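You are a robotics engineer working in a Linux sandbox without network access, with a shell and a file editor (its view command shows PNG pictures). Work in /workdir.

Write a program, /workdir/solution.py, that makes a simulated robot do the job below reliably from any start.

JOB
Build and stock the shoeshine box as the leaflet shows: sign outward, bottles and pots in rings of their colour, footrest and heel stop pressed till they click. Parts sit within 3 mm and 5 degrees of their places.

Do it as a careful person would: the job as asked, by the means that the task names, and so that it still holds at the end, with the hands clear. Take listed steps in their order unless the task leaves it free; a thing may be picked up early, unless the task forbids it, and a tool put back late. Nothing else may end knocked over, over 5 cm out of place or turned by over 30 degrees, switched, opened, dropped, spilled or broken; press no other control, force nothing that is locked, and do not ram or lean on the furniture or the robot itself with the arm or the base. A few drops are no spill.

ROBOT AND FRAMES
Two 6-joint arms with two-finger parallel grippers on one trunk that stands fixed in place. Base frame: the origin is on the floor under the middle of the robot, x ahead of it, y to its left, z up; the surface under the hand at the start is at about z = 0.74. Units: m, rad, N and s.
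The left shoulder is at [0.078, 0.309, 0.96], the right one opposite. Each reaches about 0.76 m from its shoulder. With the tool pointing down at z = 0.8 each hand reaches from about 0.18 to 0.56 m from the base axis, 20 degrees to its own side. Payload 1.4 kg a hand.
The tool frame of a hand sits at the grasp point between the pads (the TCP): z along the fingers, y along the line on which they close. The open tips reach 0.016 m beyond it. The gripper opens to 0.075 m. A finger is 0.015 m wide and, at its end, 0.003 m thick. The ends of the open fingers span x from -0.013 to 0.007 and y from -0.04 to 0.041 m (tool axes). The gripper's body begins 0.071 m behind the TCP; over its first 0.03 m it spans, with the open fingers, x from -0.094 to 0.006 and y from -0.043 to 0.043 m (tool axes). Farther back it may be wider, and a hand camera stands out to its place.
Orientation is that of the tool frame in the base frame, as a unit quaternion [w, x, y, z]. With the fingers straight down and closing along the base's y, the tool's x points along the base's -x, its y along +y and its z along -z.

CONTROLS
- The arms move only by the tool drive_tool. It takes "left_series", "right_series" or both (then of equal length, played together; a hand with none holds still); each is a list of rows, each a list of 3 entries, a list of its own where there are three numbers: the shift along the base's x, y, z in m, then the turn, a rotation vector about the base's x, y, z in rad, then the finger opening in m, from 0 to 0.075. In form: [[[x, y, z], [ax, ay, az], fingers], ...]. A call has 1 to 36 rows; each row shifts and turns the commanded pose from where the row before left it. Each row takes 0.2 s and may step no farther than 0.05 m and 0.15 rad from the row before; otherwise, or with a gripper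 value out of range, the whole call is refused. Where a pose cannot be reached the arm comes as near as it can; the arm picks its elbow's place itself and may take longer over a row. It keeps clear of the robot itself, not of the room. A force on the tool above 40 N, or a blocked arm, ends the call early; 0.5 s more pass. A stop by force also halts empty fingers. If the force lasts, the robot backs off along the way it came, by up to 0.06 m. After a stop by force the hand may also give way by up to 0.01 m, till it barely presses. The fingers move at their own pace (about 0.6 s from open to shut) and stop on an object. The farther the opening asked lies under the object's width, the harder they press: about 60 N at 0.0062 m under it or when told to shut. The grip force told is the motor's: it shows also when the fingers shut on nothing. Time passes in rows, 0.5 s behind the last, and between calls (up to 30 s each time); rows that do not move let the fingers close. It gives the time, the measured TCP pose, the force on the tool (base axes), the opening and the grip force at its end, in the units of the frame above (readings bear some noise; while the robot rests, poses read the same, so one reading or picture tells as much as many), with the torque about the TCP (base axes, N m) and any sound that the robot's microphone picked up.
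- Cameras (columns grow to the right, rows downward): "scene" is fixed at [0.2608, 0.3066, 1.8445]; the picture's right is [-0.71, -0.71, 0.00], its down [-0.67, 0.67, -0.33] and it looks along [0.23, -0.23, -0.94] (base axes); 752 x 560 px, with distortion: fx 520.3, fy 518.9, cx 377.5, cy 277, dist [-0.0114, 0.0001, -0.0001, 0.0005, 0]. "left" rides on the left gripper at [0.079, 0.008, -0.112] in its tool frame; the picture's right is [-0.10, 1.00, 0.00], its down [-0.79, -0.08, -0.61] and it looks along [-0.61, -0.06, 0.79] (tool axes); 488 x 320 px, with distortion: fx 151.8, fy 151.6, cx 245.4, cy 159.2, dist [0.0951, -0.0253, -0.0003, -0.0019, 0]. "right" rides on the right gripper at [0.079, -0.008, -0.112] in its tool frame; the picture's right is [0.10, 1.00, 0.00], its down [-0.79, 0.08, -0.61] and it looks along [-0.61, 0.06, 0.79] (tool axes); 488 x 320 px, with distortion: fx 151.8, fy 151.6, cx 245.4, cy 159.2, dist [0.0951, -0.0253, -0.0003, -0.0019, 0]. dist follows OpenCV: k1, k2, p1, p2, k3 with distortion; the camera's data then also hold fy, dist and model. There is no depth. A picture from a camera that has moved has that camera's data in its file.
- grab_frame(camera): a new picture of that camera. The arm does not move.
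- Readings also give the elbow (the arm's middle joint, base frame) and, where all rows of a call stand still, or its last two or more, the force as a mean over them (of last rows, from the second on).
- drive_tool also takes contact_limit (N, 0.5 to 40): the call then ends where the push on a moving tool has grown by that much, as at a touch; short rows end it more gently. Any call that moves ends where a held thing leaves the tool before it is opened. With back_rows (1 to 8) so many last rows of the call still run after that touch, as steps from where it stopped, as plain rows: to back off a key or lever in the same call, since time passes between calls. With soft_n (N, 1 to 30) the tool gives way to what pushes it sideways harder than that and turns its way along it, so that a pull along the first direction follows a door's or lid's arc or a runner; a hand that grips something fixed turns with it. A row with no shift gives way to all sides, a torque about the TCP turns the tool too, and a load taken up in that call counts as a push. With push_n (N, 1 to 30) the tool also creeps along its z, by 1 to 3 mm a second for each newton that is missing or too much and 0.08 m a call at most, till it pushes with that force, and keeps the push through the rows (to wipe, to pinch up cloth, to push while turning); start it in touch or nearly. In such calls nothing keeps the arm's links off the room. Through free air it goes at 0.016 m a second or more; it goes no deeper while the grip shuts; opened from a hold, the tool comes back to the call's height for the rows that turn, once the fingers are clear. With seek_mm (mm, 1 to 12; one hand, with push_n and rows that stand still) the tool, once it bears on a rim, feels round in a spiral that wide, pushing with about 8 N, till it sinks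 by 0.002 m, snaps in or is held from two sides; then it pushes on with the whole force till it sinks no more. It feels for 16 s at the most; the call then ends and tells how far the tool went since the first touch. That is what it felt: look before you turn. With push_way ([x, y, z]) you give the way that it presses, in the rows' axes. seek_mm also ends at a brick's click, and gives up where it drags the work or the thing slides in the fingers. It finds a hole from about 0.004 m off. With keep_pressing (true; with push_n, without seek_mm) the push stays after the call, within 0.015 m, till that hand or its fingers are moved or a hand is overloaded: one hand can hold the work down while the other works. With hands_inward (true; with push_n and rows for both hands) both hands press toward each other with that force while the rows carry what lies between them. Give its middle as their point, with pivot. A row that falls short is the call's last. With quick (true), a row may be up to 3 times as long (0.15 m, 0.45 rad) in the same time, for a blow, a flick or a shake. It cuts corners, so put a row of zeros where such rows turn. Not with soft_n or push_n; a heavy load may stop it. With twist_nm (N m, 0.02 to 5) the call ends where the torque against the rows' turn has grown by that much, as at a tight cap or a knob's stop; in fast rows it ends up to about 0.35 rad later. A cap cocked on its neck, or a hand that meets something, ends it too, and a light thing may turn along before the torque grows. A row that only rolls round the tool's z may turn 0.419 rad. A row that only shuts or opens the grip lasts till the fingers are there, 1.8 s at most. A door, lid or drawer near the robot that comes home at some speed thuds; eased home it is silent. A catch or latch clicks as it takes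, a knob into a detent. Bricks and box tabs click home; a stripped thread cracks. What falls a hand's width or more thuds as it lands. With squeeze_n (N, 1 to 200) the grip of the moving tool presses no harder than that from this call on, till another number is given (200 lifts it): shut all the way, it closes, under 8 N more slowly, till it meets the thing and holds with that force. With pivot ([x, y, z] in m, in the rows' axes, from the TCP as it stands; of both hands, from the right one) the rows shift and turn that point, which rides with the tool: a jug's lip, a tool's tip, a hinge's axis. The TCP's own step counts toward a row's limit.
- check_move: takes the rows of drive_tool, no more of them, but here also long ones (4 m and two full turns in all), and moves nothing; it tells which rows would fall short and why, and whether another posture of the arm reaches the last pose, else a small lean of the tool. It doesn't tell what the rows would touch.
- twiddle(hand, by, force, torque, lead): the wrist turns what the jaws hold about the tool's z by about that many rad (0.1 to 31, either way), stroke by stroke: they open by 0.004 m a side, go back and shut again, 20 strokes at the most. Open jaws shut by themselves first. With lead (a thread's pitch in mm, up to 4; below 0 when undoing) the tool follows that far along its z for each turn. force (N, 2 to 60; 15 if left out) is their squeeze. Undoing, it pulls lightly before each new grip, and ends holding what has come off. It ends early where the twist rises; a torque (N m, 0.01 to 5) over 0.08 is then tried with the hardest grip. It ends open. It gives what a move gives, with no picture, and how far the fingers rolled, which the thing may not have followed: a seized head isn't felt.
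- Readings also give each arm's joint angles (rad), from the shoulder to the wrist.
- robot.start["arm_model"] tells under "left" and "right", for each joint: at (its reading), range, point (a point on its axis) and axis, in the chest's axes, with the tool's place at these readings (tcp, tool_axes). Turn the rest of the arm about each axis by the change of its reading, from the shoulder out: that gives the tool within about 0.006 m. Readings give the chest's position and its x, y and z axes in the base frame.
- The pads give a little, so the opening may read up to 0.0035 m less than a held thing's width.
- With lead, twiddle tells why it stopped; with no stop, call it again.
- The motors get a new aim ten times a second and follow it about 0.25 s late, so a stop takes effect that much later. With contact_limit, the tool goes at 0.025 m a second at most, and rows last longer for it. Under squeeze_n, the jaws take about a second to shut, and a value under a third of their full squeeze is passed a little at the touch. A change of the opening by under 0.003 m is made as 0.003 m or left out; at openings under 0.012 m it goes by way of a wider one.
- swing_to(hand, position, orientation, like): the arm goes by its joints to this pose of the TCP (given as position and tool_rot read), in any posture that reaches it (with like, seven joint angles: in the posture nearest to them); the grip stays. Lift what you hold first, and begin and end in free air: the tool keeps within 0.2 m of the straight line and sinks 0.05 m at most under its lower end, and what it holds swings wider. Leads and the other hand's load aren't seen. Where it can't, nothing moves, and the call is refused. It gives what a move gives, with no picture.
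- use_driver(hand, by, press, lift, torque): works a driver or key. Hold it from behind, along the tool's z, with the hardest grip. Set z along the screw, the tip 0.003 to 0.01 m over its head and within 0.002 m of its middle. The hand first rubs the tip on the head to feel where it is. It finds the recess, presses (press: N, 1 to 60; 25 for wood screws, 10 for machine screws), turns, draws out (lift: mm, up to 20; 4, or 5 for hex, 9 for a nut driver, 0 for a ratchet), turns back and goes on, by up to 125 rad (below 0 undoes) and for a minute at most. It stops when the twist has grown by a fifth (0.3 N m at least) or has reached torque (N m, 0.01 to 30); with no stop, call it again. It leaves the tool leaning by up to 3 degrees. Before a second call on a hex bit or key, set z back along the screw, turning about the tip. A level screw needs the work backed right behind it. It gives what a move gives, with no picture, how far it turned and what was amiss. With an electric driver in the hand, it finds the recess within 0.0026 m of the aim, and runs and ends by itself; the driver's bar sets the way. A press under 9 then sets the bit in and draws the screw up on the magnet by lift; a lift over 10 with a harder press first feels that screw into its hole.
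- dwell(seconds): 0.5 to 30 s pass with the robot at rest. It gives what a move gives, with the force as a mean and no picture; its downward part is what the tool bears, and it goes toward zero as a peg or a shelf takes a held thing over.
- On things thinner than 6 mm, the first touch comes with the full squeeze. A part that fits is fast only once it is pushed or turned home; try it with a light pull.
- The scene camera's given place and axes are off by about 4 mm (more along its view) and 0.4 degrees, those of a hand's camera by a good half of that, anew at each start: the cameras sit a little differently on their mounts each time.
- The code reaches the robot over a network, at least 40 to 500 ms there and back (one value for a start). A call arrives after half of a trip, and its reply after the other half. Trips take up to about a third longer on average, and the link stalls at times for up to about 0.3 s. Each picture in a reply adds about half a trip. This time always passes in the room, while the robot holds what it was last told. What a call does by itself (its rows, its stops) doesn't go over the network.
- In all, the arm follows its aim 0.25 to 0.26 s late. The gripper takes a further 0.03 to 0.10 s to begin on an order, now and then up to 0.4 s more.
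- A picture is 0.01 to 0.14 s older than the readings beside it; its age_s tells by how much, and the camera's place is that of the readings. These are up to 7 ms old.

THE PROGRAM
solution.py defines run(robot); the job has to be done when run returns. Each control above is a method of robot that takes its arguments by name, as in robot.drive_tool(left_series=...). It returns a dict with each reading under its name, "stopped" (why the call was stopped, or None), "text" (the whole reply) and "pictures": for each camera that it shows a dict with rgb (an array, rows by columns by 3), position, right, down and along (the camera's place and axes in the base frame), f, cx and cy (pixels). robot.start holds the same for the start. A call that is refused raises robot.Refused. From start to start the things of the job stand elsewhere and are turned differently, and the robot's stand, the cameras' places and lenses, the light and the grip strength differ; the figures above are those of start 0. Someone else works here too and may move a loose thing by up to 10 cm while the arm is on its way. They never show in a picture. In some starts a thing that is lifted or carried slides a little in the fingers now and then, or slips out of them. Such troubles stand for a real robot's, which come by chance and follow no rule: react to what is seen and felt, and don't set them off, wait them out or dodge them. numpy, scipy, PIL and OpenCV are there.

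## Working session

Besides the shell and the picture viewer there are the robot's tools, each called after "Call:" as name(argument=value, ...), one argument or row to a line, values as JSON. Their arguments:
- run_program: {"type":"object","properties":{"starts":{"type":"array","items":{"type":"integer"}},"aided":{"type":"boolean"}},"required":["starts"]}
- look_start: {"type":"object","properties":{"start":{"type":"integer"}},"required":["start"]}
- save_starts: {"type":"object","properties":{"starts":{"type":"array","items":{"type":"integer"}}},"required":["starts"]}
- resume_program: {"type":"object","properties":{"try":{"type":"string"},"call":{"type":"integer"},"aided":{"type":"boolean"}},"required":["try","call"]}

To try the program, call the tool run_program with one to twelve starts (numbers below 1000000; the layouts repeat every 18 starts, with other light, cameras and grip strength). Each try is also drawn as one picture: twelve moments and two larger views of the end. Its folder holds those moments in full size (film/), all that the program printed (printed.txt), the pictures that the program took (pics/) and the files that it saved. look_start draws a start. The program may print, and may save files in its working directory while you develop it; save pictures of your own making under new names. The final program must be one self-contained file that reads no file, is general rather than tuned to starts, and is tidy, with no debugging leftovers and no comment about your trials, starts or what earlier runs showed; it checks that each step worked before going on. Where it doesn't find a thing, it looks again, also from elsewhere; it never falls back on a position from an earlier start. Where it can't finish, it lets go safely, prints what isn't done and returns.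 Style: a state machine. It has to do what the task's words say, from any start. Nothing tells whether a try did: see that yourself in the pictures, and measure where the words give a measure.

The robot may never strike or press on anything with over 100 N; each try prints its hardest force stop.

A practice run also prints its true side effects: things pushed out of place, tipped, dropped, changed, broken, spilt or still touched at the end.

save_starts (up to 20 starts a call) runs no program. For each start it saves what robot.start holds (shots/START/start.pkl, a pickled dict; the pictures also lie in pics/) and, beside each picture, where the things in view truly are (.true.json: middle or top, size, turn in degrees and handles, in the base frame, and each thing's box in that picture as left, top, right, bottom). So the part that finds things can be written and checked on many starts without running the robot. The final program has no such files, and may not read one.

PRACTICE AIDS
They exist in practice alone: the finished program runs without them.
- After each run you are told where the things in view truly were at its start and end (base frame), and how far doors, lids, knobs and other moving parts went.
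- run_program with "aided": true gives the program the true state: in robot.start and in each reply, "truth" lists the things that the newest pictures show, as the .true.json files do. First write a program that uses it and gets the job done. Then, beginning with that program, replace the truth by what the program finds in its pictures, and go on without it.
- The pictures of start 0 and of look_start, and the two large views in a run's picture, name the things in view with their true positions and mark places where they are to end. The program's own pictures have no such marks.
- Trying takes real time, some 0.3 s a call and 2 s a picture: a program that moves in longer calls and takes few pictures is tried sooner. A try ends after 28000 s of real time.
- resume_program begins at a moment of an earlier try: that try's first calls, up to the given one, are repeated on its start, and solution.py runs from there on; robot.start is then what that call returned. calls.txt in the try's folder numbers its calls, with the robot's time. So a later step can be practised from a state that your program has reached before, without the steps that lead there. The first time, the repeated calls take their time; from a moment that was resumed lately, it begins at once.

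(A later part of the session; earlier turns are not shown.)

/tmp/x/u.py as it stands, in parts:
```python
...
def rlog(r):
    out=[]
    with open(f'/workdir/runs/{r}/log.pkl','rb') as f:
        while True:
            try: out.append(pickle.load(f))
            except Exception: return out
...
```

```bash
cd /workdir; cat src/90_job.py
```

```text
# ----------------------------------------------------------------------- state machine

State = enum.Enum("State", "SURVEY ORIENT CHOOSE FIND PREPARE PLAN APPROACH GRASP DRAG CARRY ALIGN "
                           "ENTER BACK_OUT LOWER CENTRE PRESS SET_ASIDE RELEASE CHECK RECOVER "
                           "REVIEW FINISH END")
FRONT_LABEL = grid(np.linspace(-13, 13, 14), [-84], np.linspace(3, BASE_TOP - 3, 3)) * MM
SEAT_TOLERANCE = np.array([3 * MM, 5 * DEG])
AIM_HEIGHT, ENTERED, PANEL_LEAD, SWAY = 6 * MM, 3 * MM, 9 * MM, 2.6 * MM
WIGGLE = 0.008
CENTRED, HIGHER_GRIP = 0.8 * MM, 5 * MM
CLICK_FORCES = (14, 22, 30, 35, 39)


class Job:
    """The state machine.  Each state is a method that returns the next state."""

    def __init__(self, robot):
        self.world = World(robot)
        self.pilot = Pilot(self.world)
        self.things = self.world.things
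        self.frame = self.things["frame"]
        self.placed = {}
        self.tries = collections.Counter()
        self.shunned = {}
        self.step = self.hop = self.thing = self.arm = self.watcher = None
        self.problem = ""

    def run(self):
        state = State.SURVEY
        while state is not State.END:
            trace("==", state.name, self.thing and self.thing.name) #DEV
            try:
                state = getattr(self, state.name.lower())()
            except (Mishap, self.world.robot.Refused) as mishap:
                self.problem = str(mishap)
                trace("mishap", self.problem) #DEV
                state = State.RECOVER if self._may(60, "recover") else State.END
        undone = ", ".join(step.name for step in self._open_steps())
        print(f"Not done: {undone} ({self.problem})." if undone
              else "The box is built and stocked.")

    def _may(self, most, *what):
        """Counts a try, and tells whether it is within the limit."""
        self.tries[what] += 1
        return self.tries[what] <= most

    def _give_up(self, problem):
        self.problem = problem
        return State.FINISH

    def _open_steps(self):
        return [step for step in STEPS if step not in self.placed]

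    def _due_steps(self):
        """The open steps of the leaflet's first unfinished picture."""
        steps = self._open_steps()
        return [step for step in steps if step.number == steps[0].number]

    def _parts_for(self, step):
        parts = [thing for thing in self.things.values()
                 if thing.kind is self.things[step.name].kind and thing not in self.placed.values()]
        return [part for part in parts if part.known and self._has_entered(step, part)] or parts

    def _seat_of(self, step):
        """Where a part belongs, going by the part that guides it."""
        guide = next((each for each in self.placed if each.name == step.guide), None)
        frame = self.placed[guide].pose @ inverse(guide.seat) if guide else self.frame.pose
        return Spot(frame @ step.seat, step.depth * MM)

    def _misfit(self, step, part):
        """How far a part is off its seat, as a share of what is allowed."""
        twist = twist_between(part.pose, part.nearest(self._seat_of(step).pose))
        if "panel" in part.name:
            # Its ends are out of sight, in the slots that hold it lengthwise.
            twist[:3] = np.cross(twist[:3], part.pose[:3, 0])
        if step.clicks:
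            # It cannot click unless it lies level.
            twist[3:5] = 0
        return (norm(twist.reshape(2, 3)) / SEAT_TOLERANCE).max()

    def _has_entered(self, step, part):
        seat, corners = self._seat_of(step), part.shape.corners
        offsets = apply(part.pose, corners) - apply(part.nearest(seat.pose), corners)
        return norm(offsets[:, :2]).max() < 15 * MM and offsets[:, 2].max() < seat.depth - 2 * MM

    def _has_clicked(self):
        return self.world.catches() > sum(step.clicks for step in self.placed)

    def _target(self):
        return self._seat_of(self.step) if self.hop.final else self.hop.spot

    def _goal(self):
        return self.thing.nearest(self._target().pose)

    def _tool_over(self, height):
        """The tool pose that holds the part this high over its goal."""
        return shifted(self._goal(), height * EZ) @ inverse(self.thing.local)

    def _height(self, points=None):
        """How far the highest of these points of the part still has to go down."""
        points = self.thing.shape.corners if points is None else points
        return (apply(self.thing.pose, points) - apply(self._goal(), points))[:, 2].max()

    def _all_in_sight(self):
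        """Looks for lost things in the views at hand, and tells whether none stays lost."""
        return all([self.world.find_again(thing) for thing in self.world.known() if thing.lost])

    def _begin(self, hop):
        self.hop, self.thing, self.arm = hop, hop.thing, hop.arm
        shunned = self.shunned.setdefault(hop.thing, np.zeros((2, len(hop.thing.kind.grasps))))
        shunned[hop.choice] += 1 + shunned[hop.choice]
        trace("hop", hop.arm.side, hop.final, hop.cost, hop.thing.name, hop.tool[:3, 3] / MM, np.arctan2(-hop.tool[2, 0], -hop.tool[2, 2]) / DEG) #DEV
        return State.APPROACH

    def survey(self):
        """Looks over the table with both hands and finds everything on it."""
        self.world.forget()
        self.pilot.park(self.world.arms[0])
        for arm in reversed(self.world.arms):
            list(self.pilot.look_around(arm, 6 * self.tries["survey",]))
        self.world.look()
        missing = self.world.find_all()
        trace("survey", missing, self.world.agreement()) #DEV
        if self._may(2, "survey") and (missing or self.world.agreement() < 0.9):
            return State.SURVEY
        return self._give_up("the frame was not found") if "frame" in missing else State.ORIENT

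    def orient(self):
        """Looks for the FRONT label on the frame's near side."""
        frame, world = self.frame, self.world
        if frame.pose[:3, 1] @ (frame.middle - world.arms[0].stand.pose[:3, 3]) < 0:
            world.turn_round(frame)
        label, outward = apply(frame.pose, FRONT_LABEL).mean(axis=0), -frame.pose[:3, 1]
        self.pilot.watch(world.arms, frame, FRONT_LABEL,
                         lambda eyes: (eyes - label) @ outward / norm(eyes - label) ** 2.5)
        share = world.evidence(frame, FRONT_LABEL, -EY, "label")[0]
        trace("label", share) #DEV
        if share < 0.1:
            world.turn_round(frame)
        cheat(self) #DEV
        return State.CHOOSE

    def choose(self):
        """Goes on with the leaflet, once all that this takes is in sight."""
        if not self._open_steps():
            return State.REVIEW
        if self.arm and self.arm.held:
            return State.CARRY if self.frame.known else State.SET_ASIDE
        if not self._may(14, "choose", len(self.placed)):
            return State.FINISH
        found = all(part.known for step in self._due_steps() for part in self._parts_for(step))
        return State.PREPARE if found and self.frame.known and self._all_in_sight() else State.FIND

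    def find(self):
        """Looks for what is missing, from one place after the other."""
        needed = [self.frame] + [part for step in self._due_steps()
                                 for part in self._parts_for(step)]
        wanted = [thing for thing in self.things.values()
                  if thing.lost or not thing.known and thing in needed]
        arms = sorted(self.world.arms, key=lambda arm: arm is not self.arm)
        views = itertools.chain(map(self.world.look, [*arms, None]), *[
            self.pilot.look_around(arm, 5 * self.tries["search",]) for arm in arms if not arm.held])
        for least in itertools.chain((SURE_FIND for _ in views), [LIKELY_FIND]):
            wanted = [thing for thing in wanted if not self.world.find_again(thing, least)]
            if not wanted:
                return State.CHOOSE
        self.problem = f"the {wanted[0].name} was not found"
        for thing in wanted:
            self.world.write_off(thing)
        in_vain = any(thing in needed for thing in wanted) and not self._may(2, "search")
        return State.FINISH if in_vain else State.CHOOSE

    def prepare(self):
        """Brings the frame within reach, and clears away parts that the box would hem in."""
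        world, frame, steps = self.world, self.frame, self._open_steps()
        spot = better_place(world, frame, steps)
        hop = spot and plan_hop(world, frame, spot, self.shunned.get(frame, 0))
        if hop and hop.final and self._may(4, "drag"):
            return self._begin(dataclasses.replace(hop, final=False))
        for step in steps[len(self._due_steps()):]:
            part = self.things[step.name]
            coming = [(self.things[each.name].shape.solids, self._seat_of(each).pose)
                      for each in steps if each.number < step.number]
            if (part.known and norm(part.middle - frame.middle) < 0.25
                    and gets_hemmed_in(world, part, coming)):
                hop = plan_hop(world, part, self._seat_of(step), self.shunned.get(part, 0), coming)
                if hop and self._may(3, "clear", part):
                    return self._begin(hop)
        return State.PLAN

    def plan(self):
        """Picks part, arm and grasp, and if need be a place to set the part down on the way."""
        for self.step in self._due_steps():
            hops = [plan_hop(self.world, part, self._seat_of(self.step), self.shunned.get(part, 0))
                    for part in self._parts_for(self.step)]
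            if any(hops):
                hop = min(filter(None, hops), key=lambda hop: hop.cost)
                if self.step.clicks and self._has_entered(self.step, hop.thing):
                    # Leaning fingers may bear on the seat and take the press off the part.
                    hop.tool = shifted(hop.tool, HIGHER_GRIP * norm(hop.tool[:2, 2]) * EZ)
                return self._begin(hop)
        self.problem = f"the {self.step.name} is out of reach"
        for part in self._parts_for(self.step):
            self.world.write_off(part)
        return State.CHOOSE if self._may(2, "reach", self.step) else State.FINISH

    def approach(self):
        """Brings the open hand over the part, looks again, and lowers it round the part."""
        arm, thing, planned = self.arm, self.thing, self.thing.pose
        rise = max(thing.top - self.hop.grip[2, 3], 0) + 40 * MM
        self.pilot.park(self.pilot.other(arm))
        arm.opening = min(arm.opening, self.hop.opening)
        self.pilot.travel(arm, arm.raised(arm.solve(self.hop.grip)[None], [rise])[0])
        arm.set_fingers(self.hop.opening)
        if not self.world.confirm(arm, thing) or not self._all_in_sight():
            return State.FIND
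        if norm(twist_between(planned, thing.pose) * (1, 1, 1, 0.05, 0.05, 0.05)) > 10 * MM:
            return State.CHOOSE
        grip = arm.solve(self.hop.grip)
        way = arm.raised(np.tile(grip, (9, 1)), np.r_[np.linspace(rise - 5 * MM, 10 * MM, 8), 0])
        self.pilot.make_room(arm, way)
        arm.follow(np.vstack([way[0], paced(arm, way[:-1], SINKING_SPEED),
                              paced(arm, way[-2:], SINKING_SPEED / 2)]))
        return State.GRASP

    def grasp(self):
        """Closes the fingers on the part and makes sure that they hold it."""
        arm, thing = self.arm, self.thing
        for enough in np.array([2, 2, 2.5, 12]) * MM:
            self.world.look(arm)
            goal = self.hop.grip
            off = twist_between(arm.pose, goal)
            trace("grasp off", off[:3] / MM, off[3:] / DEG) #DEV
            if thing.lost or norm(off[:3]) > 12 * MM:
                raise Mishap(f"the {thing.name} is not between the fingers")
            if norm(off[:3]) < enough or not arm.adjust(goal, goal[:3, 3], tolerances(1.2, 1.5)):
                break
        arm.set_fingers(0)
        trace("gap", arm.gap / MM, self.hop.width / MM) #DEV
        if not arm.holds(self.hop.width):
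            arm.set_fingers(self.hop.opening)
            raise Mishap(f"the fingers missed the {thing.name}")
        self.world.take(arm, thing, self.hop.tool, self.hop.lean)
        self.watcher = None
        return State.DRAG if thing is self.frame else State.CARRY

    def drag(self):
        """Slides the frame over the table, aiming farther by what the soft arm falls short."""
        beyond = np.zeros(6)
        for _ in range(4):
            self.pilot.glide(self.arm, nudged(self._tool_over(0), beyond), 0.025, free=False)
            self.world.look(self.arm)
            lack = twist_between(self.arm.pose, self._tool_over(0)) * (1, 1, 0, 0, 0, 1)
            trace("note drag", lack[:2] / MM, lack[5] / DEG) #DEV
            if norm(tolerances(4, 2) @ lack) < 1:
                break
            beyond = np.clip(beyond + 0.8 * lack, *np.outer((-1, 1), np.repeat((0.025, 0.1), 3)))
        return State.RELEASE

    def carry(self):
        """Carries the part to just over its target, unless it is in its seat already."""
        arm, thing, target = self.arm, self.thing, self._target()
        first = self._may(1, "carry", self.hop)
        if first and self.hop.final and self._has_entered(self.step, thing):
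            if not self.step.clicks:
                self.pilot.glide(arm, self._tool_over(6 * MM), 0.03, free=False)
                self._look_at_work()
            if not self.step.clicks or self.tries["refit", self.step]:
                return State.LOWER
            if self._has_clicked() or self._may(3, "press", self.step):
                return State.PRESS
        cost, symmetry = holding(arm, target, Relief(self.world, thing))
        trace("carry cost", cost) #DEV
        if cost == np.inf or self.tries["carry", self.hop] > 4:
            return State.SET_ASIDE
        tool = shifted(target.pose, (target.depth + HOVER) * EZ) @ symmetry @ inverse(thing.local)
        self.watcher, thing.hints[1:] = None, [target.pose]
        self.pilot.travel(arm, arm.limited(arm.solve(tool)))
        self._look_at_work()
        return State.ALIGN if self.hop.final else State.LOWER

    def _second_look(self, arms, points):
        """Has a hand look at points of the part from another side than the last view did."""
        target = apply(self.thing.pose, points).mean(axis=0)
        ray = unit(target - self.world.views[-1].pose[:3, 3])
        return self.pilot.watch(arms, self.thing, points, lambda eyes: norm(
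            np.cross(unit(target - eyes), ray)) / (norm(target - eyes) + self.thing.shape.radius))

    def _look_at_work(self):
        if not self.arm.holds(self.hop.width):
            raise Mishap(f"the {self.thing.name} has left the fingers")
        for arm in filter(None, (self.watcher, self.arm)):
            self.world.look(arm)

    def _steer(self, aim, foot, weights, free):
        """Corrects the hand by sight till a point of the part is where the aim puts it."""
        arm = self.arm
        for _ in range(5 if free else 2):
            point = self.thing.pose @ pose(foot)
            off = twist_between(point, aim() @ inverse(arm.pose) @ point)
            trace("align" if free else "straighten", off[:3] / MM, off[3:] / DEG, norm(weights @ off), report(self)) #DEV
            if norm(off[:3]) > 30 * MM or arm.leeway(arm.solve(aim())) < -0.05:
                raise Mishap(f"the {self.thing.name} is far off its way")
            if norm(weights @ off) < 1.7 or not arm.adjust(aim(), point[:3, 3], weights, free):
                break
            self._look_at_work()

    def _feet(self):
        """The points of the part that go in one after the other.  A panel goes in end by end."""
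        if "panel" not in self.thing.name:
            return [np.zeros(3)]
        eye = (inverse(self.thing.pose) @ self.arm.camera.pose)[:3, 3]
        near = np.sign(eye[0]) * self.thing.shape.corners[:, 0].max() * EX
        return [near, -near]

    def _over_rim(self, foot):
        """The tool pose from which a nod sets a foot on the rim, each try a little elsewhere."""
        count, lean = self.tries["landing", self.hop], 0.0
        shift = 0.8 * MM * np.sqrt(count) * rot(2.4 * count * EZ)[1]
        shift[2] = self._target().depth - MM
        if foot.any():
            shift[0], lean = -3 * MM * np.sign(foot[0]), PANEL_LEAD / (2 * foot[0])
        landing = self._goal() @ pose(foot + shift) @ turned(EY, lean) @ pose(-foot)
        return self.arm.lifted(landing @ inverse(self.thing.local), AIM_HEIGHT,
                               apply(self.thing.local, foot)[0])

    def _weights(self, shifts, sweep):
        """Tolerances along the part's axes, and for how far a turn may sweep its far end."""
        length = np.ptp(self.thing.shape.corners[:, 0]) / MM
        yaw = 20 if self.thing.kind.folds == ROUND else min(sweep / length / DEG, sweep)
        return tolerances(shifts, (0.9, 0.8, yaw)) @ both(self.thing.pose[:3, :3].T)

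    def align(self):
        """Lines the part up with its seat, just over the rim."""
        arm, thing, foot = self.arm, self.thing, self._feet()[0]
        if self.frame.lost:
            self.pilot.rise(arm, 60 * MM)
            self.pilot.park(arm)
            return State.FIND
        tricky = thing.kind.folds < ROUND or self.step.leans or self.tries["landing", self.hop]
        if tricky and not self.watcher:
            helper, corners = self.pilot.other(arm), thing.shape.corners
            if self._second_look([helper], corners[corners[:, 2] < thing.shape.middle[2]]):
                self.watcher = helper
        weights = (self._weights((0.8, 0.6, 2), 2) if foot.any()
                   else self._weights((0.55, 0.55, 2.5), 1.2))
        self._steer(lambda: self._over_rim(foot), foot,
                    weights @ arm.after_nod(apply(thing.pose, foot)[0]), free=True)
        return State.ENTER

    def _sunk(self, points=None):
        """How far all these points of the part have passed the rim."""
        return self._target().depth - self._height(points)

    def _is_in(self):
        return self._sunk() > min(ENTERED, self._target().depth / 2)

    def _feel_in(self, foot):
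        """Feels an end of a panel into its slot.  The second end follows as the panel levels."""
        arm, thing, point = self.arm, self.thing, apply(self.thing.local, foot)[0]
        sway = SWAY
        if self._sunk(-foot) > ENTERED:
            sway *= min(1 + self.tries["landing", self.hop] / 4, 2)
            back = -1.5 * MM * unit(foot)
            goal = self._goal() @ pose(back + (self._target().depth - 9 * MM) * EZ)
            early = thing.pose @ pose((inverse(thing.pose) @ goal)[0, 3] * EX)
            way = [place @ inverse(thing.local) for place in (early, goal)]
        else:
            way = [arm.lifted(arm.pose, self._sunk(foot) + rise, point) for rise in (MM, -7 * MM)]
        swayed = thing.pose @ pose(-foot) @ turned(EZ, sway / (2 * foot[0])) @ pose(foot)
        arm.feel_way(*way, [arm.step(swayed @ inverse(thing.local), apply(thing.pose, foot)[0],
                                     self._weights((1, 0.4, 0.7), 8))])
        self.world.jolt(arm)
        self._look_at_work()
        trace("entered", self._sunk(foot) / MM, self._sunk(-foot) / MM, report(self)) #DEV
        return self._sunk(foot) > ENTERED

    def enter(self):
        """Lets the part down a little way into its seat."""
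        feet = self._feet()
        if len(feet) == 1:
            self.arm.nod(self._sunk() - 9 * MM, self.thing.local[:3, 3])
            self._look_at_work()
            trace("entered", self._sunk() / MM, report(self)) #DEV
        else:
            for foot in feet:
                if not (self._feel_in(foot) or self._feel_in(foot)):
                    break
        return State.LOWER if self._is_in() else State.BACK_OUT

    def back_out(self):
        """Lifts a part off the rim on which it has landed."""
        if not self._may(8, "landing", self.hop):
            self.problem = f"the {self.thing.name} would not go in"
            return State.SET_ASIDE
        rise = AIM_HEIGHT + 1.4 * max(0, *map(self._sunk, self._feet()))
        self.pilot.glide(self.arm, shifted(self.arm.pose, rise * EZ), 0.03, free=False)
        self.world.jolt(self.arm)
        self._look_at_work()
        return State.ALIGN

    def lower(self):
        """Slides the part down by a stage, having set it straight."""
        arm, origin, point = self.arm, np.zeros(3), self.thing.local[:3, 3]
        height, stall = self._height(origin), ("stall", self.hop, self.tries["carry", self.hop])
        last = height < 8 * MM
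        play = 3 if not self.hop.final else 0.65 if last else 1.3
        self._steer(lambda: arm.lifted(self._tool_over(height * (not last)), height * last, point),
                    1.5 * self.thing.shape.middle, self._weights((play, play, 3), 3), free=False)
        if last:
            arm.nod(-max(self._height(), 0) - (3 + 4 * self.tries[stall]) * MM, point)
        elif self.tries[stall] % 2:
            arm.feel_way(arm.pose, self._tool_over(height - 8 * MM), WIGGLE * WRIST)
        else:
            stage = np.clip(2 * self._sunk(), 12 * MM, 40 * MM)
            self.pilot.glide(arm, self._tool_over(max(height - stage, 3 * MM)), 0.04, free=False)
        if self.hop.final and self._is_in():
            seat = self._target()
            self.world.slide(arm, self.frame, apply(seat.pose, seat.depth * EZ)[0])
        self._look_at_work()
        trace("seated", self._height() / MM, report(self)) #DEV
        if self.hop.final and not self._is_in():
            return State.BACK_OUT
        if not last and height - self._height(origin) > 2.5 * MM:
            return State.LOWER
        if last and self.hop.final and self.step.clicks:
            return State.PRESS
        down, nearly_down = np.array((2, 6) if self.hop.final else (3.5, 15)) * MM
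        if self._height() < down:
            return State.CENTRE if self.hop.final and self.step.has_play else State.RELEASE
        if not self._may(3 if self.hop.final else 2, *stall):
            self.problem = f"the {self.thing.name} jams"
            return State.RELEASE if self._height(origin) < nearly_down else State.CARRY
        self.world.jolt(arm)
        self._look_at_work()
        return State.LOWER

    def centre(self):
        """Moves the part toward the middle of a roomy seat, just clear of its floor."""
        off = twist_between(self.thing.pose, self._goal())
        trace("note centre", off[:3] / MM, self._height() / MM) #DEV
        if norm(off[:2]) < CENTRED or not self._may(7, "centre", self.hop):
            return State.RELEASE if self._height() < 3 * MM else State.LOWER
        self.arm.adjust(self._tool_over(MM), self.thing.middle, self._weights((0.3, 0.3, 0.8), 3),
                        free=False)
        self._look_at_work()
        return State.CENTRE

    def press(self):
        """Presses harder and harder till the part clicks."""
        arm, point = self.arm, self.thing.middle
        self.pilot.park(self.pilot.other(arm))
        for force in CLICK_FORCES:
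            if not self._has_clicked() and force < arm.strength(point):
                arm.press(force, point)
                trace("press", force, self._has_clicked(), self._height() / MM) #DEV
        return State.RELEASE

    def set_aside(self):
        """Picks a free place for a part that cannot go on as it is held."""
        relief = Relief(self.world, self.thing)
        options = [(holding(self.arm, spot, relief)[0], spot)
                   for spot in free_spots(self.world, self.thing.kind, relief)]
        cost, spot = min(options, key=lambda option: option[0], default=(np.inf, None))
        if not self._may(8, "set aside", self.thing):
            return self._give_up(f"there is no place to set the {self.thing.name} down")
        if cost == np.inf:
            self.pilot.let_down(self.arm)
            self.world.lose(self.arm)
            return State.CHOOSE
        self.hop = dataclasses.replace(self.hop, spot=spot, final=False)
        return State.CARRY

    def release(self):
        """Lets go and draws the hand straight up."""
        arm, thing, goal = self.arm, self.thing, self._goal()
        arm.set_fingers(widest_opening(arm, Relief(self.world, thing)), rows=3)
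        self.world.leave(arm, self.frame if self.hop.final else self.world.ground)
        if not self.hop.final:
            self.world.pin(thing, goal, tolerances((100, 100, 0.1), (0.05, 0.05, 100)))
        self.pilot.rise(arm, max(thing.top - arm.pose[2, 3], 0) + 35 * MM)
        if self.watcher:
            self.world.look(self.watcher)
        self.world.confirm(arm, thing)
        return State.CHECK if self.hop.final else State.CHOOSE

    def check(self):
        """Sees whether the part sits where it belongs."""
        step, thing = self.step, self.thing
        limit = 0.8 + 0.15 * self.tries["refit", step]
        fit = self.world.views[-1].fits[thing]
        if not (fit and fit.sure) or self._misfit(step, thing) > limit:
            self._second_look(self.world.arms, thing.shape.skin)
        off = twist_between(thing.pose, self._goal()) #DEV
        trace("check", off[:3] / MM, off[3:] / DEG, report(self)) #DEV
        misfit = np.inf if thing.lost else self._misfit(step, thing)
        if misfit > 1.1 or misfit > limit and plan_hop(self.world, thing, self._seat_of(step)):
            self.tries["refit", step] += 1
            self.problem = f"the {thing.name} does not sit right"
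        elif step.clicks and not self._has_clicked():
            self.problem = f"the {thing.name} has not clicked"
        else:
            self.world.pin(thing, self._goal(), tolerances((1, 1, 0.4), 1))
            self.placed[step], thing.seated = thing, True
        return State.CHOOSE

    def recover(self):
        """Takes stock after something unforeseen."""
        arm = self.arm
        self.world.wait(1.5)
        if arm and arm.held:
            if self._has_clicked() or arm.opening > 0 or arm.held is self.frame:
                return State.RELEASE
            arm.set_fingers(0)
            if arm.holds(self.hop.width):
                return State.CARRY
            self.world.lose(arm)
        return State.CHOOSE if self.frame.known else State.SURVEY

    def review(self):
        """Looks the finished box over with both hands, and reopens steps whose part is gone."""
        if not self._may(2, "review"):
            return State.FINISH
        deck, views = self.things["deck"], []
        for arm in self.world.arms:
            self.pilot.park(self.pilot.other(arm))
            views.append(self.pilot.watch([arm], deck, deck.shape.skin, lambda eyes: (
                eyes - deck.middle)[:, 2] / (0.2 + norm(eyes - deck.middle)) ** 2))
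        for step, part in list(self.placed.items()):
            fits = [fit for view in views if view and (fit := view.fits[part]) and fit.shown > 0.5]
            if fits and not any(fit.good or fit.fill > 0.15 for fit in fits):
                trace("note gone", part.name) #DEV
                self.problem = f"the {part.name} has come out of place"
                self.world.write_off(self.placed.pop(step))
        return State.CHOOSE if self._open_steps() else State.FINISH

    def finish(self):
        """Lets down what is still held, and takes both hands clear."""
        for arm in self.world.arms:
            if arm.held:
                self.pilot.let_down(arm)
                self.world.leave(arm, self.world.ground)
        for arm in sorted(self.world.arms, key=lambda arm: -arm.pose[2, 3]):
            self.pilot.park(arm)
        return State.END


def run(robot):
    Job(robot).run()
```

```bash
cd /workdir; sed -n 325,470p solution.py; cat dev/br.py; cat dev/resync.py
```

```text
        colours = self._paint((offsets < (half_x, half_y)).all(axis=1), z, colour)
        corners = np.c_[rectangle(half_x, half_y, x, y), np.full(4, z)]
        for start, end in zip(corners, np.roll(corners, -1, axis=0)):
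            self._add_line(start, end, (EZ, EZ), unit(np.cross(end - start, EZ)), colours)
        return self


BASE_TOP, POST_TOP, DECK_TOP, ROD_TOP, ROD_X = 12, 54, 62, 142, 85
POT_WELLS = {"red": (0, 44), "black": (-62, 44), "brown": (62, 44)}
BOTTLE_WELLS = {"brown": (-82, -46), "black": (-36, -46), "white": (10, -46)}
DAUBER_WELLS = [(54, -46), (92, -46)]
RECESS_DEPTH, HEEL_HOLE_X, PIN_LENGTH, BATTEN_HEIGHT = 4, -40, 10, 16
RACK_SLOTS = {"sign panel": (0, -40, 4), "long panel": (0, 40, 4),
              "end panel 1": (-75, 0, 4), "end panel 2": (75, 0, 4)}


def frame_shape():
    shape = Shape("walnut", 2, 10).prism(rectangle(132, 84), 0, BASE_TOP, rounding=1.8)
    for x, y in itertools.product((-118, 118), (-70, 70)):
        shape.prism(rectangle(11.9, 11.9, x, y), BASE_TOP, POST_TOP, lids=(False, True))
        shape.stripe(3.8, 3.5, x - 8.2 * np.sign(x), y, POST_TOP)
        shape.stripe(3.5, 3.8, x, y - 8.2 * np.sign(y), POST_TOP)
    for x in (-ROD_X, ROD_X):
        shape.lathe([(4, BASE_TOP, "steel"), (4, ROD_TOP - 1.5, "steel"),
                     (2.5, ROD_TOP, "steel")], x, lids=(False, True))
    return shape


def panel_shape(name, shape=None, place=(0, 0, 0)):
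    shape, (x, y, z) = shape or Shape("blue", 1.2, 7), place
    shape.prism(rectangle(65 if "end" in name else 113, 2.95, x, y), z, z + 42, "blue", 0.6)
    if "sign" in name:
        offsets = abs(shape.patches["point"] / MM - (x, y - 3, z + 23))
        shape.patches["colour"][(offsets < (66, 1, 13)).all(axis=1)] = COLOUR_NAMES.index("sign")
    return shape


def rack_shape(panels=()):
    shape = Shape("oak", 4, 9).prism(rectangle(88, 55), 0, 4)
    for x, (y, half) in itertools.product((-75, 75), ((-48, 4), (-20, 16), (20, 16), (48, 4))):
        shape.prism(rectangle(10, half, x, y), 4, 18, lids=(False, True))
    for name in panels:
        panel_shape(name, shape, RACK_SLOTS[name])
    return shape


def deck_shape():
    shape = Shape("birch", 3, 9).prism(rectangle(132, 84), 0, 8, rounding=1.3)
    for wells, radius in ((POT_WELLS.values(), 25.6), (BOTTLE_WELLS.values(), 20.6),
                          (DAUBER_WELLS, 13.3), ([(-ROD_X, 0), (ROD_X, 0)], 4.5)):
        for x, y in wells:
            shape.disc(x, y, 8, radius)
    return shape.stripe(51.4, 16.4, 0, 0, 8)


def battens_shape():
    shape = Shape("oak", 4, 6)
    for x in (-60, 60):
        shape.prism(rectangle(6, 60, x), 0, BATTEN_HEIGHT)
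    return shape


def pot_shape(colour):
    return Shape(colour, 2, 5).lathe([(18.2, 0, None), (19.8, 2, None), (19.8, 11, "label"),
                                      (19.8, 40, None), (19.8, 73, None), (18.7, 74, None)])


def bottle_shape(colour):
    shape = Shape(colour, 2, 5)
    shape.lathe([(13, 0, None), (14.9, 2, None), (14.9, 19, "label"), (14.9, 44.5, None),
                 (14.9, 69, None), (11.3, 77, None)], lids=(True, False))
    return shape.lathe([(11.3, 77, None), (11.3, 94, None), (10.3, 95, None)], lids=(False, True))


def dauber_shape():
    shape = Shape("beech", 2, 4)
    shape.lathe([(10.5, 0, "bristle"), (12.3, 2, "bristle"), (12.3, 16, None),
                 (12.3, 58, None), (7, 67, None)], lids=(True, False))
    return shape.lathe([(7, 67, None), (8.4, 90, None), (6, 96, None)], lids=(False, True))


def pillar_shape():
    shape = Shape("blue", 2, 4).lathe([(11.85, 0, None), (11.85, 70, None)])
    return shape.disc(0, 0, 70, 4.5).disc(0, 0, 0, 4.5, up=-1)


def brush_shape():
    shape = Shape("orange", 2, 5).prism(rectangle(50, 15.5), 15, 30, rounding=3.5)
    return shape.prism(rectangle(49, 14.3), 0, 15, "bristle", lids=(True, False))


def footrest_shape():
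    side = [(-115, 11.7), (-99.5, 21.8), (50, 27.5), (95.5, 22.5), (118, 8)]
    outline = [(x, -y) for x, y in side] + side[::-1]
    shape = Shape("teak", 2.5, 5).prism(outline, 0, 18, rounding=2).disc(HEEL_HOLE_X, 0, 18, 4.2)
    for x in range(3, 88, 12):
        shape.stripe(3, 18, x, 0, 18, "rubber")
    return shape


def heel_stop_shape():
    shape = Shape("ebony", 1.5, 3)
    shape.prism(rectangle(7, 20), PIN_LENGTH, PIN_LENGTH + 14, rounding=2.5)
    return shape.lathe([(2.5, 0, None), (4, 1.5, None), (4, PIN_LENGTH, None)],
                       lids=(True, False))


def block_shape():
    return Shape("oak", 3, 4).prism(rectangle(26, 20), 0, 14).disc(0, 0, 14, 4.5)


def leaflet_shape():
    return Shape("print", 10, 16).prism(rectangle(210, 150, 0, 150), -2, 0)


# ------------------------------------------------------------------------------ vision

# In pixels: the error of one point on an edge, and the error that a stretch of edge shares.
EDGE_NOISE, EDGE_BIAS = 0.6, 0.2
SMALL, LARGE = 30 * MM, 60 * MM


def sample(image, pixels, mode=cv2.INTER_LINEAR):
    return cv2.remap(image, np.ascontiguousarray(pixels, np.float32), None, mode,
                     borderMode=cv2.BORDER_REPLICATE)


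class Outline:
    """The edges of a shape that show from one eye point, in the shape's own frame."""

    def __init__(self, shape, eye, focal=np.inf):
        edges = shape.edges
        facing = edges["normals"] @ eye > shape.face_offsets
        rim = facing[:, 0] != facing[:, 1]
        shows = np.flatnonzero(rim | (facing[:, 0] & edges["sharp"]))
        sight = eye - edges["point"][shows]
        spacing = shape.step * MM * norm(np.cross(edges["along"][shows], sight)) / dot(sight, sight)
        shows = shows[np.arange(len(shows)) * 0.618 % 1 < spacing * focal / 1.3]
        edges, rim, first = edges[shows], rim[shows], facing[shows, 0]
        sight = unit(eye - edges["point"])
        bisector = unit(edges["normals"].sum(axis=1))
        out = unit(np.cross(edges["along"], sight))
        out *= np.sign(dot(out, np.where(rim[:, None], bisector, -edges["inward"])))[:, None]
        inset = bisector / dot(bisector, edges["normals"][:, 0])[:, None]
        bulge = np.where(rim[:, None], out, bisector) - inset
        self.point = edges["point"] + edges["rounding"][:, None] * bulge
# belief and truth of a part's offset from its seat, in frame axes: br.py name RUNS
from u import *; import sol as S, glob
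name=sys.argv[1]; st=[s for s in S.STEPS if s.name==name][0]
for run in [r.split('/')[-1] for a in sys.argv[2:] for r in sorted(glob.glob(f'/workdir/runs/{a}*'))]:
    L=rlog(run); B=[]; tr=None; state=''
    for n,kw,e in L:
        if n=='trace': state=str(e['a'][1])
        if n=='grab_frame': tr=e.get('truth',[])
        if n=='belief' and all(k in e['things'] for k in(name,'frame','deck')):
            T=e['things']; F=T['frame']; d=(S.inverse(F@st.seat)@T[name])[:3,3]*1e3; dd=(S.inverse(T['deck'])@T[name])[:2,3]*1e3-st.place[:2]
            if np.linalg.norm(d)>25: continue
            f=[t for t in tr if t['name']=='box frame']; b=[t for t in tr if name.startswith(tname(t))]
            t=(np.subtract(b[0]['centre'],f[0]['centre'])@F[:3,:3])[:2]*1e3-st.place[:2] if f and b else np.full(2,np.nan)
            B.append((state,d,dd,t))
    if not B: continue
    i=next((i for i,b in enumerate(B) if 'RELEASE' in b[0]),None)
    if i is None: continue
    j=max(k for k in range(i,min(i+4,len(B))) if 'RELEASE' in B[k][0] or 'CHECK' in B[k][0])
    al=max((k for k in range(i) if 'ALIGN' in B[k][0] or 'CARRY' in B[k][0]),default=0)
    f=lambda v:'(%4.1f %4.1f)'%tuple(v[:2])
    print('%-11s'%run,'aim',f(B[al][1]),f(B[al][3]),'held',f(B[i-1][1]),f(B[i-1][3]),'rel',f(B[j][1]),f(B[j][3]),'end',f(B[-1][1]),'vs deck',f(B[-1][2]),'true',f(np.nanmean([b[3] for b in B[j:]],0)))

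def run(robot):
    _T['r'] = _Rec(robot); _T['f'] = open('trace.txt', 'w')
    w = World(robot); a = w.arms[0]; p = Pilot(w)
    def lag(t): print(t, np.round((a.as_read.solve(a.command) - a.angles) * 1e3))
    q = high_posture(a, -20, 0.3, 10)
    a.follow(paced(a, np.array([a.posture, q]), 0.2)); lag('before')
    try: a.follow(paced(a, np.array([a.posture, q + (0, 0, -0.3, 0.7, 0, 0)]), 0.2))
    except Exception as e: print(type(e), e, a.reply['text'][:200].replace('\n', '|'))
    lag('after'); print(a.angles)
    a.follow(paced(a, np.array([a.posture, q]), 0.2)); lag('back')
    a.follow(paced(a, np.array([a.posture, high_posture(a, 0, 0.25, 0)]), 0.2)); a.follow(paced(a, np.array([a.posture, q]), 0.2)); lag('again')
```

```bash
cd /workdir; cd dev; cat u.py; cat > bq.py <<'E'
# truth of the brush against frame and deck through a run: bq.py RUN
from u import *; import sol as S
for run in sys.argv[1:]:
    L=rlog(run); state=''; last=None; on=False
    for n,kw,e in L:
        if n=='trace': state=' '.join(map(str,e['a'][1:])); on|='ENTER brush' in state
        if n=='grab_frame' and on:
            tr=e.get('truth',[]); g=lambda k:next((tuple(t['centre'])+(t['yaw'],) for t in tr if t['name']==k),None)
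            now=(g('box frame'),g('well deck'),g('buffing brush'))
            if now!=last: print(e['n'],state,*now)
            last=now
E
python bq.py 043_start119 | cut -c1-170
```

```text
import pickle, numpy as np, cv2, json, sys, time
np.set_printoptions(precision=2,suppress=True,linewidth=170)
def rlog(r):
    out=[]
    with open(f'/workdir/runs/{r}/log.pkl','rb') as f:
        while True:
            try: out.append(pickle.load(f))
            except Exception: return out
def wr(n,im): cv2.imwrite(f'/workdir/v/{n}.png',np.ascontiguousarray(np.clip(im,0,255).astype(np.uint8)[...,::-1]))
def tile(ims,cols):
    h=max(i.shape[0] for i in ims);w=max(i.shape[1] for i in ims);rows=(len(ims)+cols-1)//cols
    M=np.zeros((rows*h,cols*w,3),np.uint8)
    for k,i in enumerate(ims): M[k//cols*h:k//cols*h+i.shape[0],k%cols*w:k%cols*w+i.shape[1]]=i
    return M
class Stub:
    def __init__(s,start): s.start=start
def moves(L,S):
    """yields (side, chain, q0, cmds, q1, kw, reply) of each drive call"""
    r=Stub(L[0][2]); b=S.Belief(); A={h:S.Arm(r,h,b) for h in('left','right')}
    for n,kw,rep in L[1:]:
        if n!='drive_tool': continue
        for h,a in A.items():
            q0=a.angles; a.reply=rep; a.angles=a.solve(a._read_tool())
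            if h+'_series' in kw:
                C=[a.command]
                for row in kw[h+'_series']: C.append(S.nudged(C[-1],np.r_[row[0],row[1]]))
                a.command=a._read_tool() if rep['stopped'] else C[-1]
                yield h,a,q0,a.solve(np.array(C)),a.angles,kw,rep
TN={'box frame':'frame','well deck':'deck','buffing brush':'brush','round dauber':'dauber','end panel':'end panel','pillar':'pillar'}
def tname(t): return TN.get(t['name'],t['name'].replace(' dye','').replace(' cream',''))
def tpose(S,t): return S.pose(np.array(t['centre'])*(1,1,0)+(0,0,t['foot_top_z'][0]))@S.turned(S.EZ,np.radians(t['yaw']))
class Replay:
    def __init__(s,L): s.start=L[0][2]; s.next=None
    def grab_frame(s,camera): return s.next
def replay(S,L,W,r):
    """yields (view, reply) for each logged picture"""
    for n,kw,rep in L[1:]:
        if n=='drive_tool':
            for a in W.arms:
                if a.side+'_series' in kw: a.note(rep)
        elif n=='grab_frame':
            r.next=rep; yield W.look({a.side:a for a in W.arms}.get(kw['camera'])),rep
def draw(S,view,things,k=2,box=None,hide=None,robot=False):
    im=cv2.resize(view.rgb.astype(np.uint8),None,fx=k,fy=k,interpolation=cv2.INTER_CUBIC)
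    for t in things:
        sh,P=(t.shape,t.pose) if hasattr(t,'shape') else t
        o=S.Outline(sh,view.eye(P)); o.keep(view.shows(o.point,sh,P,view.hiders(sh,P,hide.bodies(t)+view.robot_bodies) if hide else []))
        for u in view.project(S.apply(P,o.point)):
            x,y=np.rint((u+.5)*k-.5).astype(int)
            if 0<=y<im.shape[0] and 0<=x<im.shape[1]: im[y,x]=(0,255,0)
    if robot:
        m=cv2.resize(view.cover(view.robot_bodies).astype(np.uint8),None,fx=k,fy=k,interpolation=0); im[(m-cv2.erode(m,np.ones((3,3))))>0]=(255,0,255)
    if box is not None:
        x0,y0,x1,y1=(np.array(box)*k).astype(int); im=im[max(y0,0):y1,max(x0,0):x1]
    return im[::-1,::-1] if view.size[1]==320 else im
SURV=['006_start0']+[f'014_start{i}' for i in (19,21,22,26,27,29,31,34)]
def truth_world(S,L,cov=None):
    r=Replay(L); W=S.World(r); T={}
    for n,kw,rep in L:
        for t in rep.get('truth',[]): T[(tname(t),)+(tuple(t['centre']) if tname(t) in('dauber','end panel','pillar') else ())]=t
    for k,t in T.items():
        th=[x for x in W.things.values() if x.name.startswith(k[0]) and not x.known][0]
        th.reset(W.ground,tpose(S,t),S.spread((.3,.3,.1),(.02,.02,.3)) if cov is None else cov); th.known=True; th.true=tpose(S,t)
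    return r,W
def ortho(S,view,P,x0,x1,y0,y1,res,tick=10):
    xs=np.arange(x0,x1,res);ys=np.arange(y1,y0,-res); X=np.stack([*np.meshgrid(xs,ys),np.zeros((len(ys),len(xs)))],-1)*1e-3
    im=np.clip(S.sample(view.rgb,view.project(S.apply(P,X)),cv2.INTER_CUBIC),0,255).astype(np.uint8).copy()
    for x in np.arange(np.ceil(x0/tick)*tick,x1,tick):
        for y in np.arange(np.ceil(y0/tick)*tick,y1,tick):
            big=x%(5*tick)==0 and y%(5*tick)==0
            cv2.circle(im,(int(round((x-x0)/res)),int(round((y1-y)/res))),2 if x==y==0 else int(big),(255,0,0) if big else (0,255,0),-1)
    return im
def tw(S,run):
    L=rlog(run); r,W=truth_world(S,L)
    for v,rep in replay(S,L,W,r): pass
    return W
def load(run):
    """log with pictures loaded lazily"""
    L=rlog(run); 
    import glob,os
    F=sorted(glob.glob(f'/workdir/runs/{run}/pics/*.png'),key=lambda f:int(os.path.basename(f).split('_')[0])); F=[f for f in F if '/000_' not in f]
    for e,f in zip([e for e in L if e[0]=='grab_frame'],F): e[2]['file']=f; assert e[1]['camera'] in os.path.basename(f)
    return L
def pic(rep,cam):
    p=rep['pictures'][cam]
    if p['rgb'] is None: p={**p,'rgb':cv2.imread(rep['file'])[...,::-1]}
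    return p
class VP:
    def __init__(s,P): s.local=P
def bview(S,L,n):
    """(view, belief, reply) of the picture of call n as logged"""
    kw,rep=[(e[1],e[2]) for e in L if e[0]=='grab_frame' and e[2]['n']==n][0]
    b=[e[2] for e in L if e[0]=='belief' and e[2]['n']==n][0]
    return S.View(pic(rep,kw['camera']),VP(b['cam']),n),b,rep
_CAT={}
def cat(S):
    if not _CAT: _CAT.update(S.catalogue())
    return _CAT
class Feed:
    def __init__(s,L): s.start=L[0][2]; s.g=iter([e for e in L if e[0]=='grab_frame']); s.n=0; s.truth=[]
    def grab_frame(s,camera):
        _,kw,rep=next(s.g); assert kw['camera']==camera; s.n=rep['n']; s.truth=rep.get('truth',[]); return {**rep,'pictures':{camera:pic(rep,camera)}}
def ops(S,L):
    """replays the world operations; yields (W, feed, state, thing, op name)"""
    r=Feed(L); W=S.World(r); st=(None,None); A={a.side:a for a in W.arms}
    dec=lambda a: {'#arm':lambda:A[a[1]],'#thing':lambda:W.things[a[1]],'#ground':lambda:W.ground}[a[0]]() if isinstance(a,tuple) and a and isinstance(a[0],str) and a[0][0]=='#' else a
    for n,kw,rep in L[1:]:
        if n=='drive_tool':
            for a in W.arms:
                if a.side+'_series' in kw: a.note(rep)
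        elif n=='dwell':
            for a in W.arms: a.note(rep)
        elif n=='trace': st=rep['a'][1:]
        elif n=='op':
            try: getattr(W,rep['name'])(*map(dec,rep['args']),**{k:dec(x) for k,x in rep['kw'].items()})
            except StopIteration: return
            yield W,r,st[0],st[1],rep['name']
def true_of(S,truth,th):
    c=[t for t in truth if th.name.startswith(tname(t))]; t=min(c,key=lambda t:S.norm(t['centre']-th.middle),default=None)
    return t if t and S.norm(t['centre']-th.middle)<0.03 else None
727 ENTER brush (0.52, 0.035, 0.811, -99.0) (0.52, 0.035, 0.798, -99.0) (0.518, 0.033, 0.812, 81.0)
730 LOWER brush (0.52, 0.035, 0.811, -99.0) (0.52, 0.035, 0.798, -99.0) (0.521, 0.035, 0.814, 81.0)
733 LOWER brush (0.52, 0.036, 0.811, -99.0) (0.52, 0.035, 0.798, -99.0) (0.52, 0.034, 0.812, 81.0)
737 LOWER brush (0.52, 0.036, 0.811, -99.0) (0.52, 0.035, 0.798, -99.0) (0.52, 0.035, 0.812, 81.0)
790 ENTER pillar 1 (0.52, 0.035, 0.811, -99.0) (0.52, 0.035, 0.798, -99.0) (0.52, 0.035, 0.812, 81.0)
822 ENTER footrest (0.52, 0.035, 0.811, -99.0) (0.52, 0.035, 0.798, -99.0) (0.52, 0.034, 0.812, 81.0)
833 RELEASE footrest (0.52, 0.035, 0.811, -99.0) (0.52, 0.036, 0.798, -99.0) (0.52, 0.033, 0.812, 81.0)
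```

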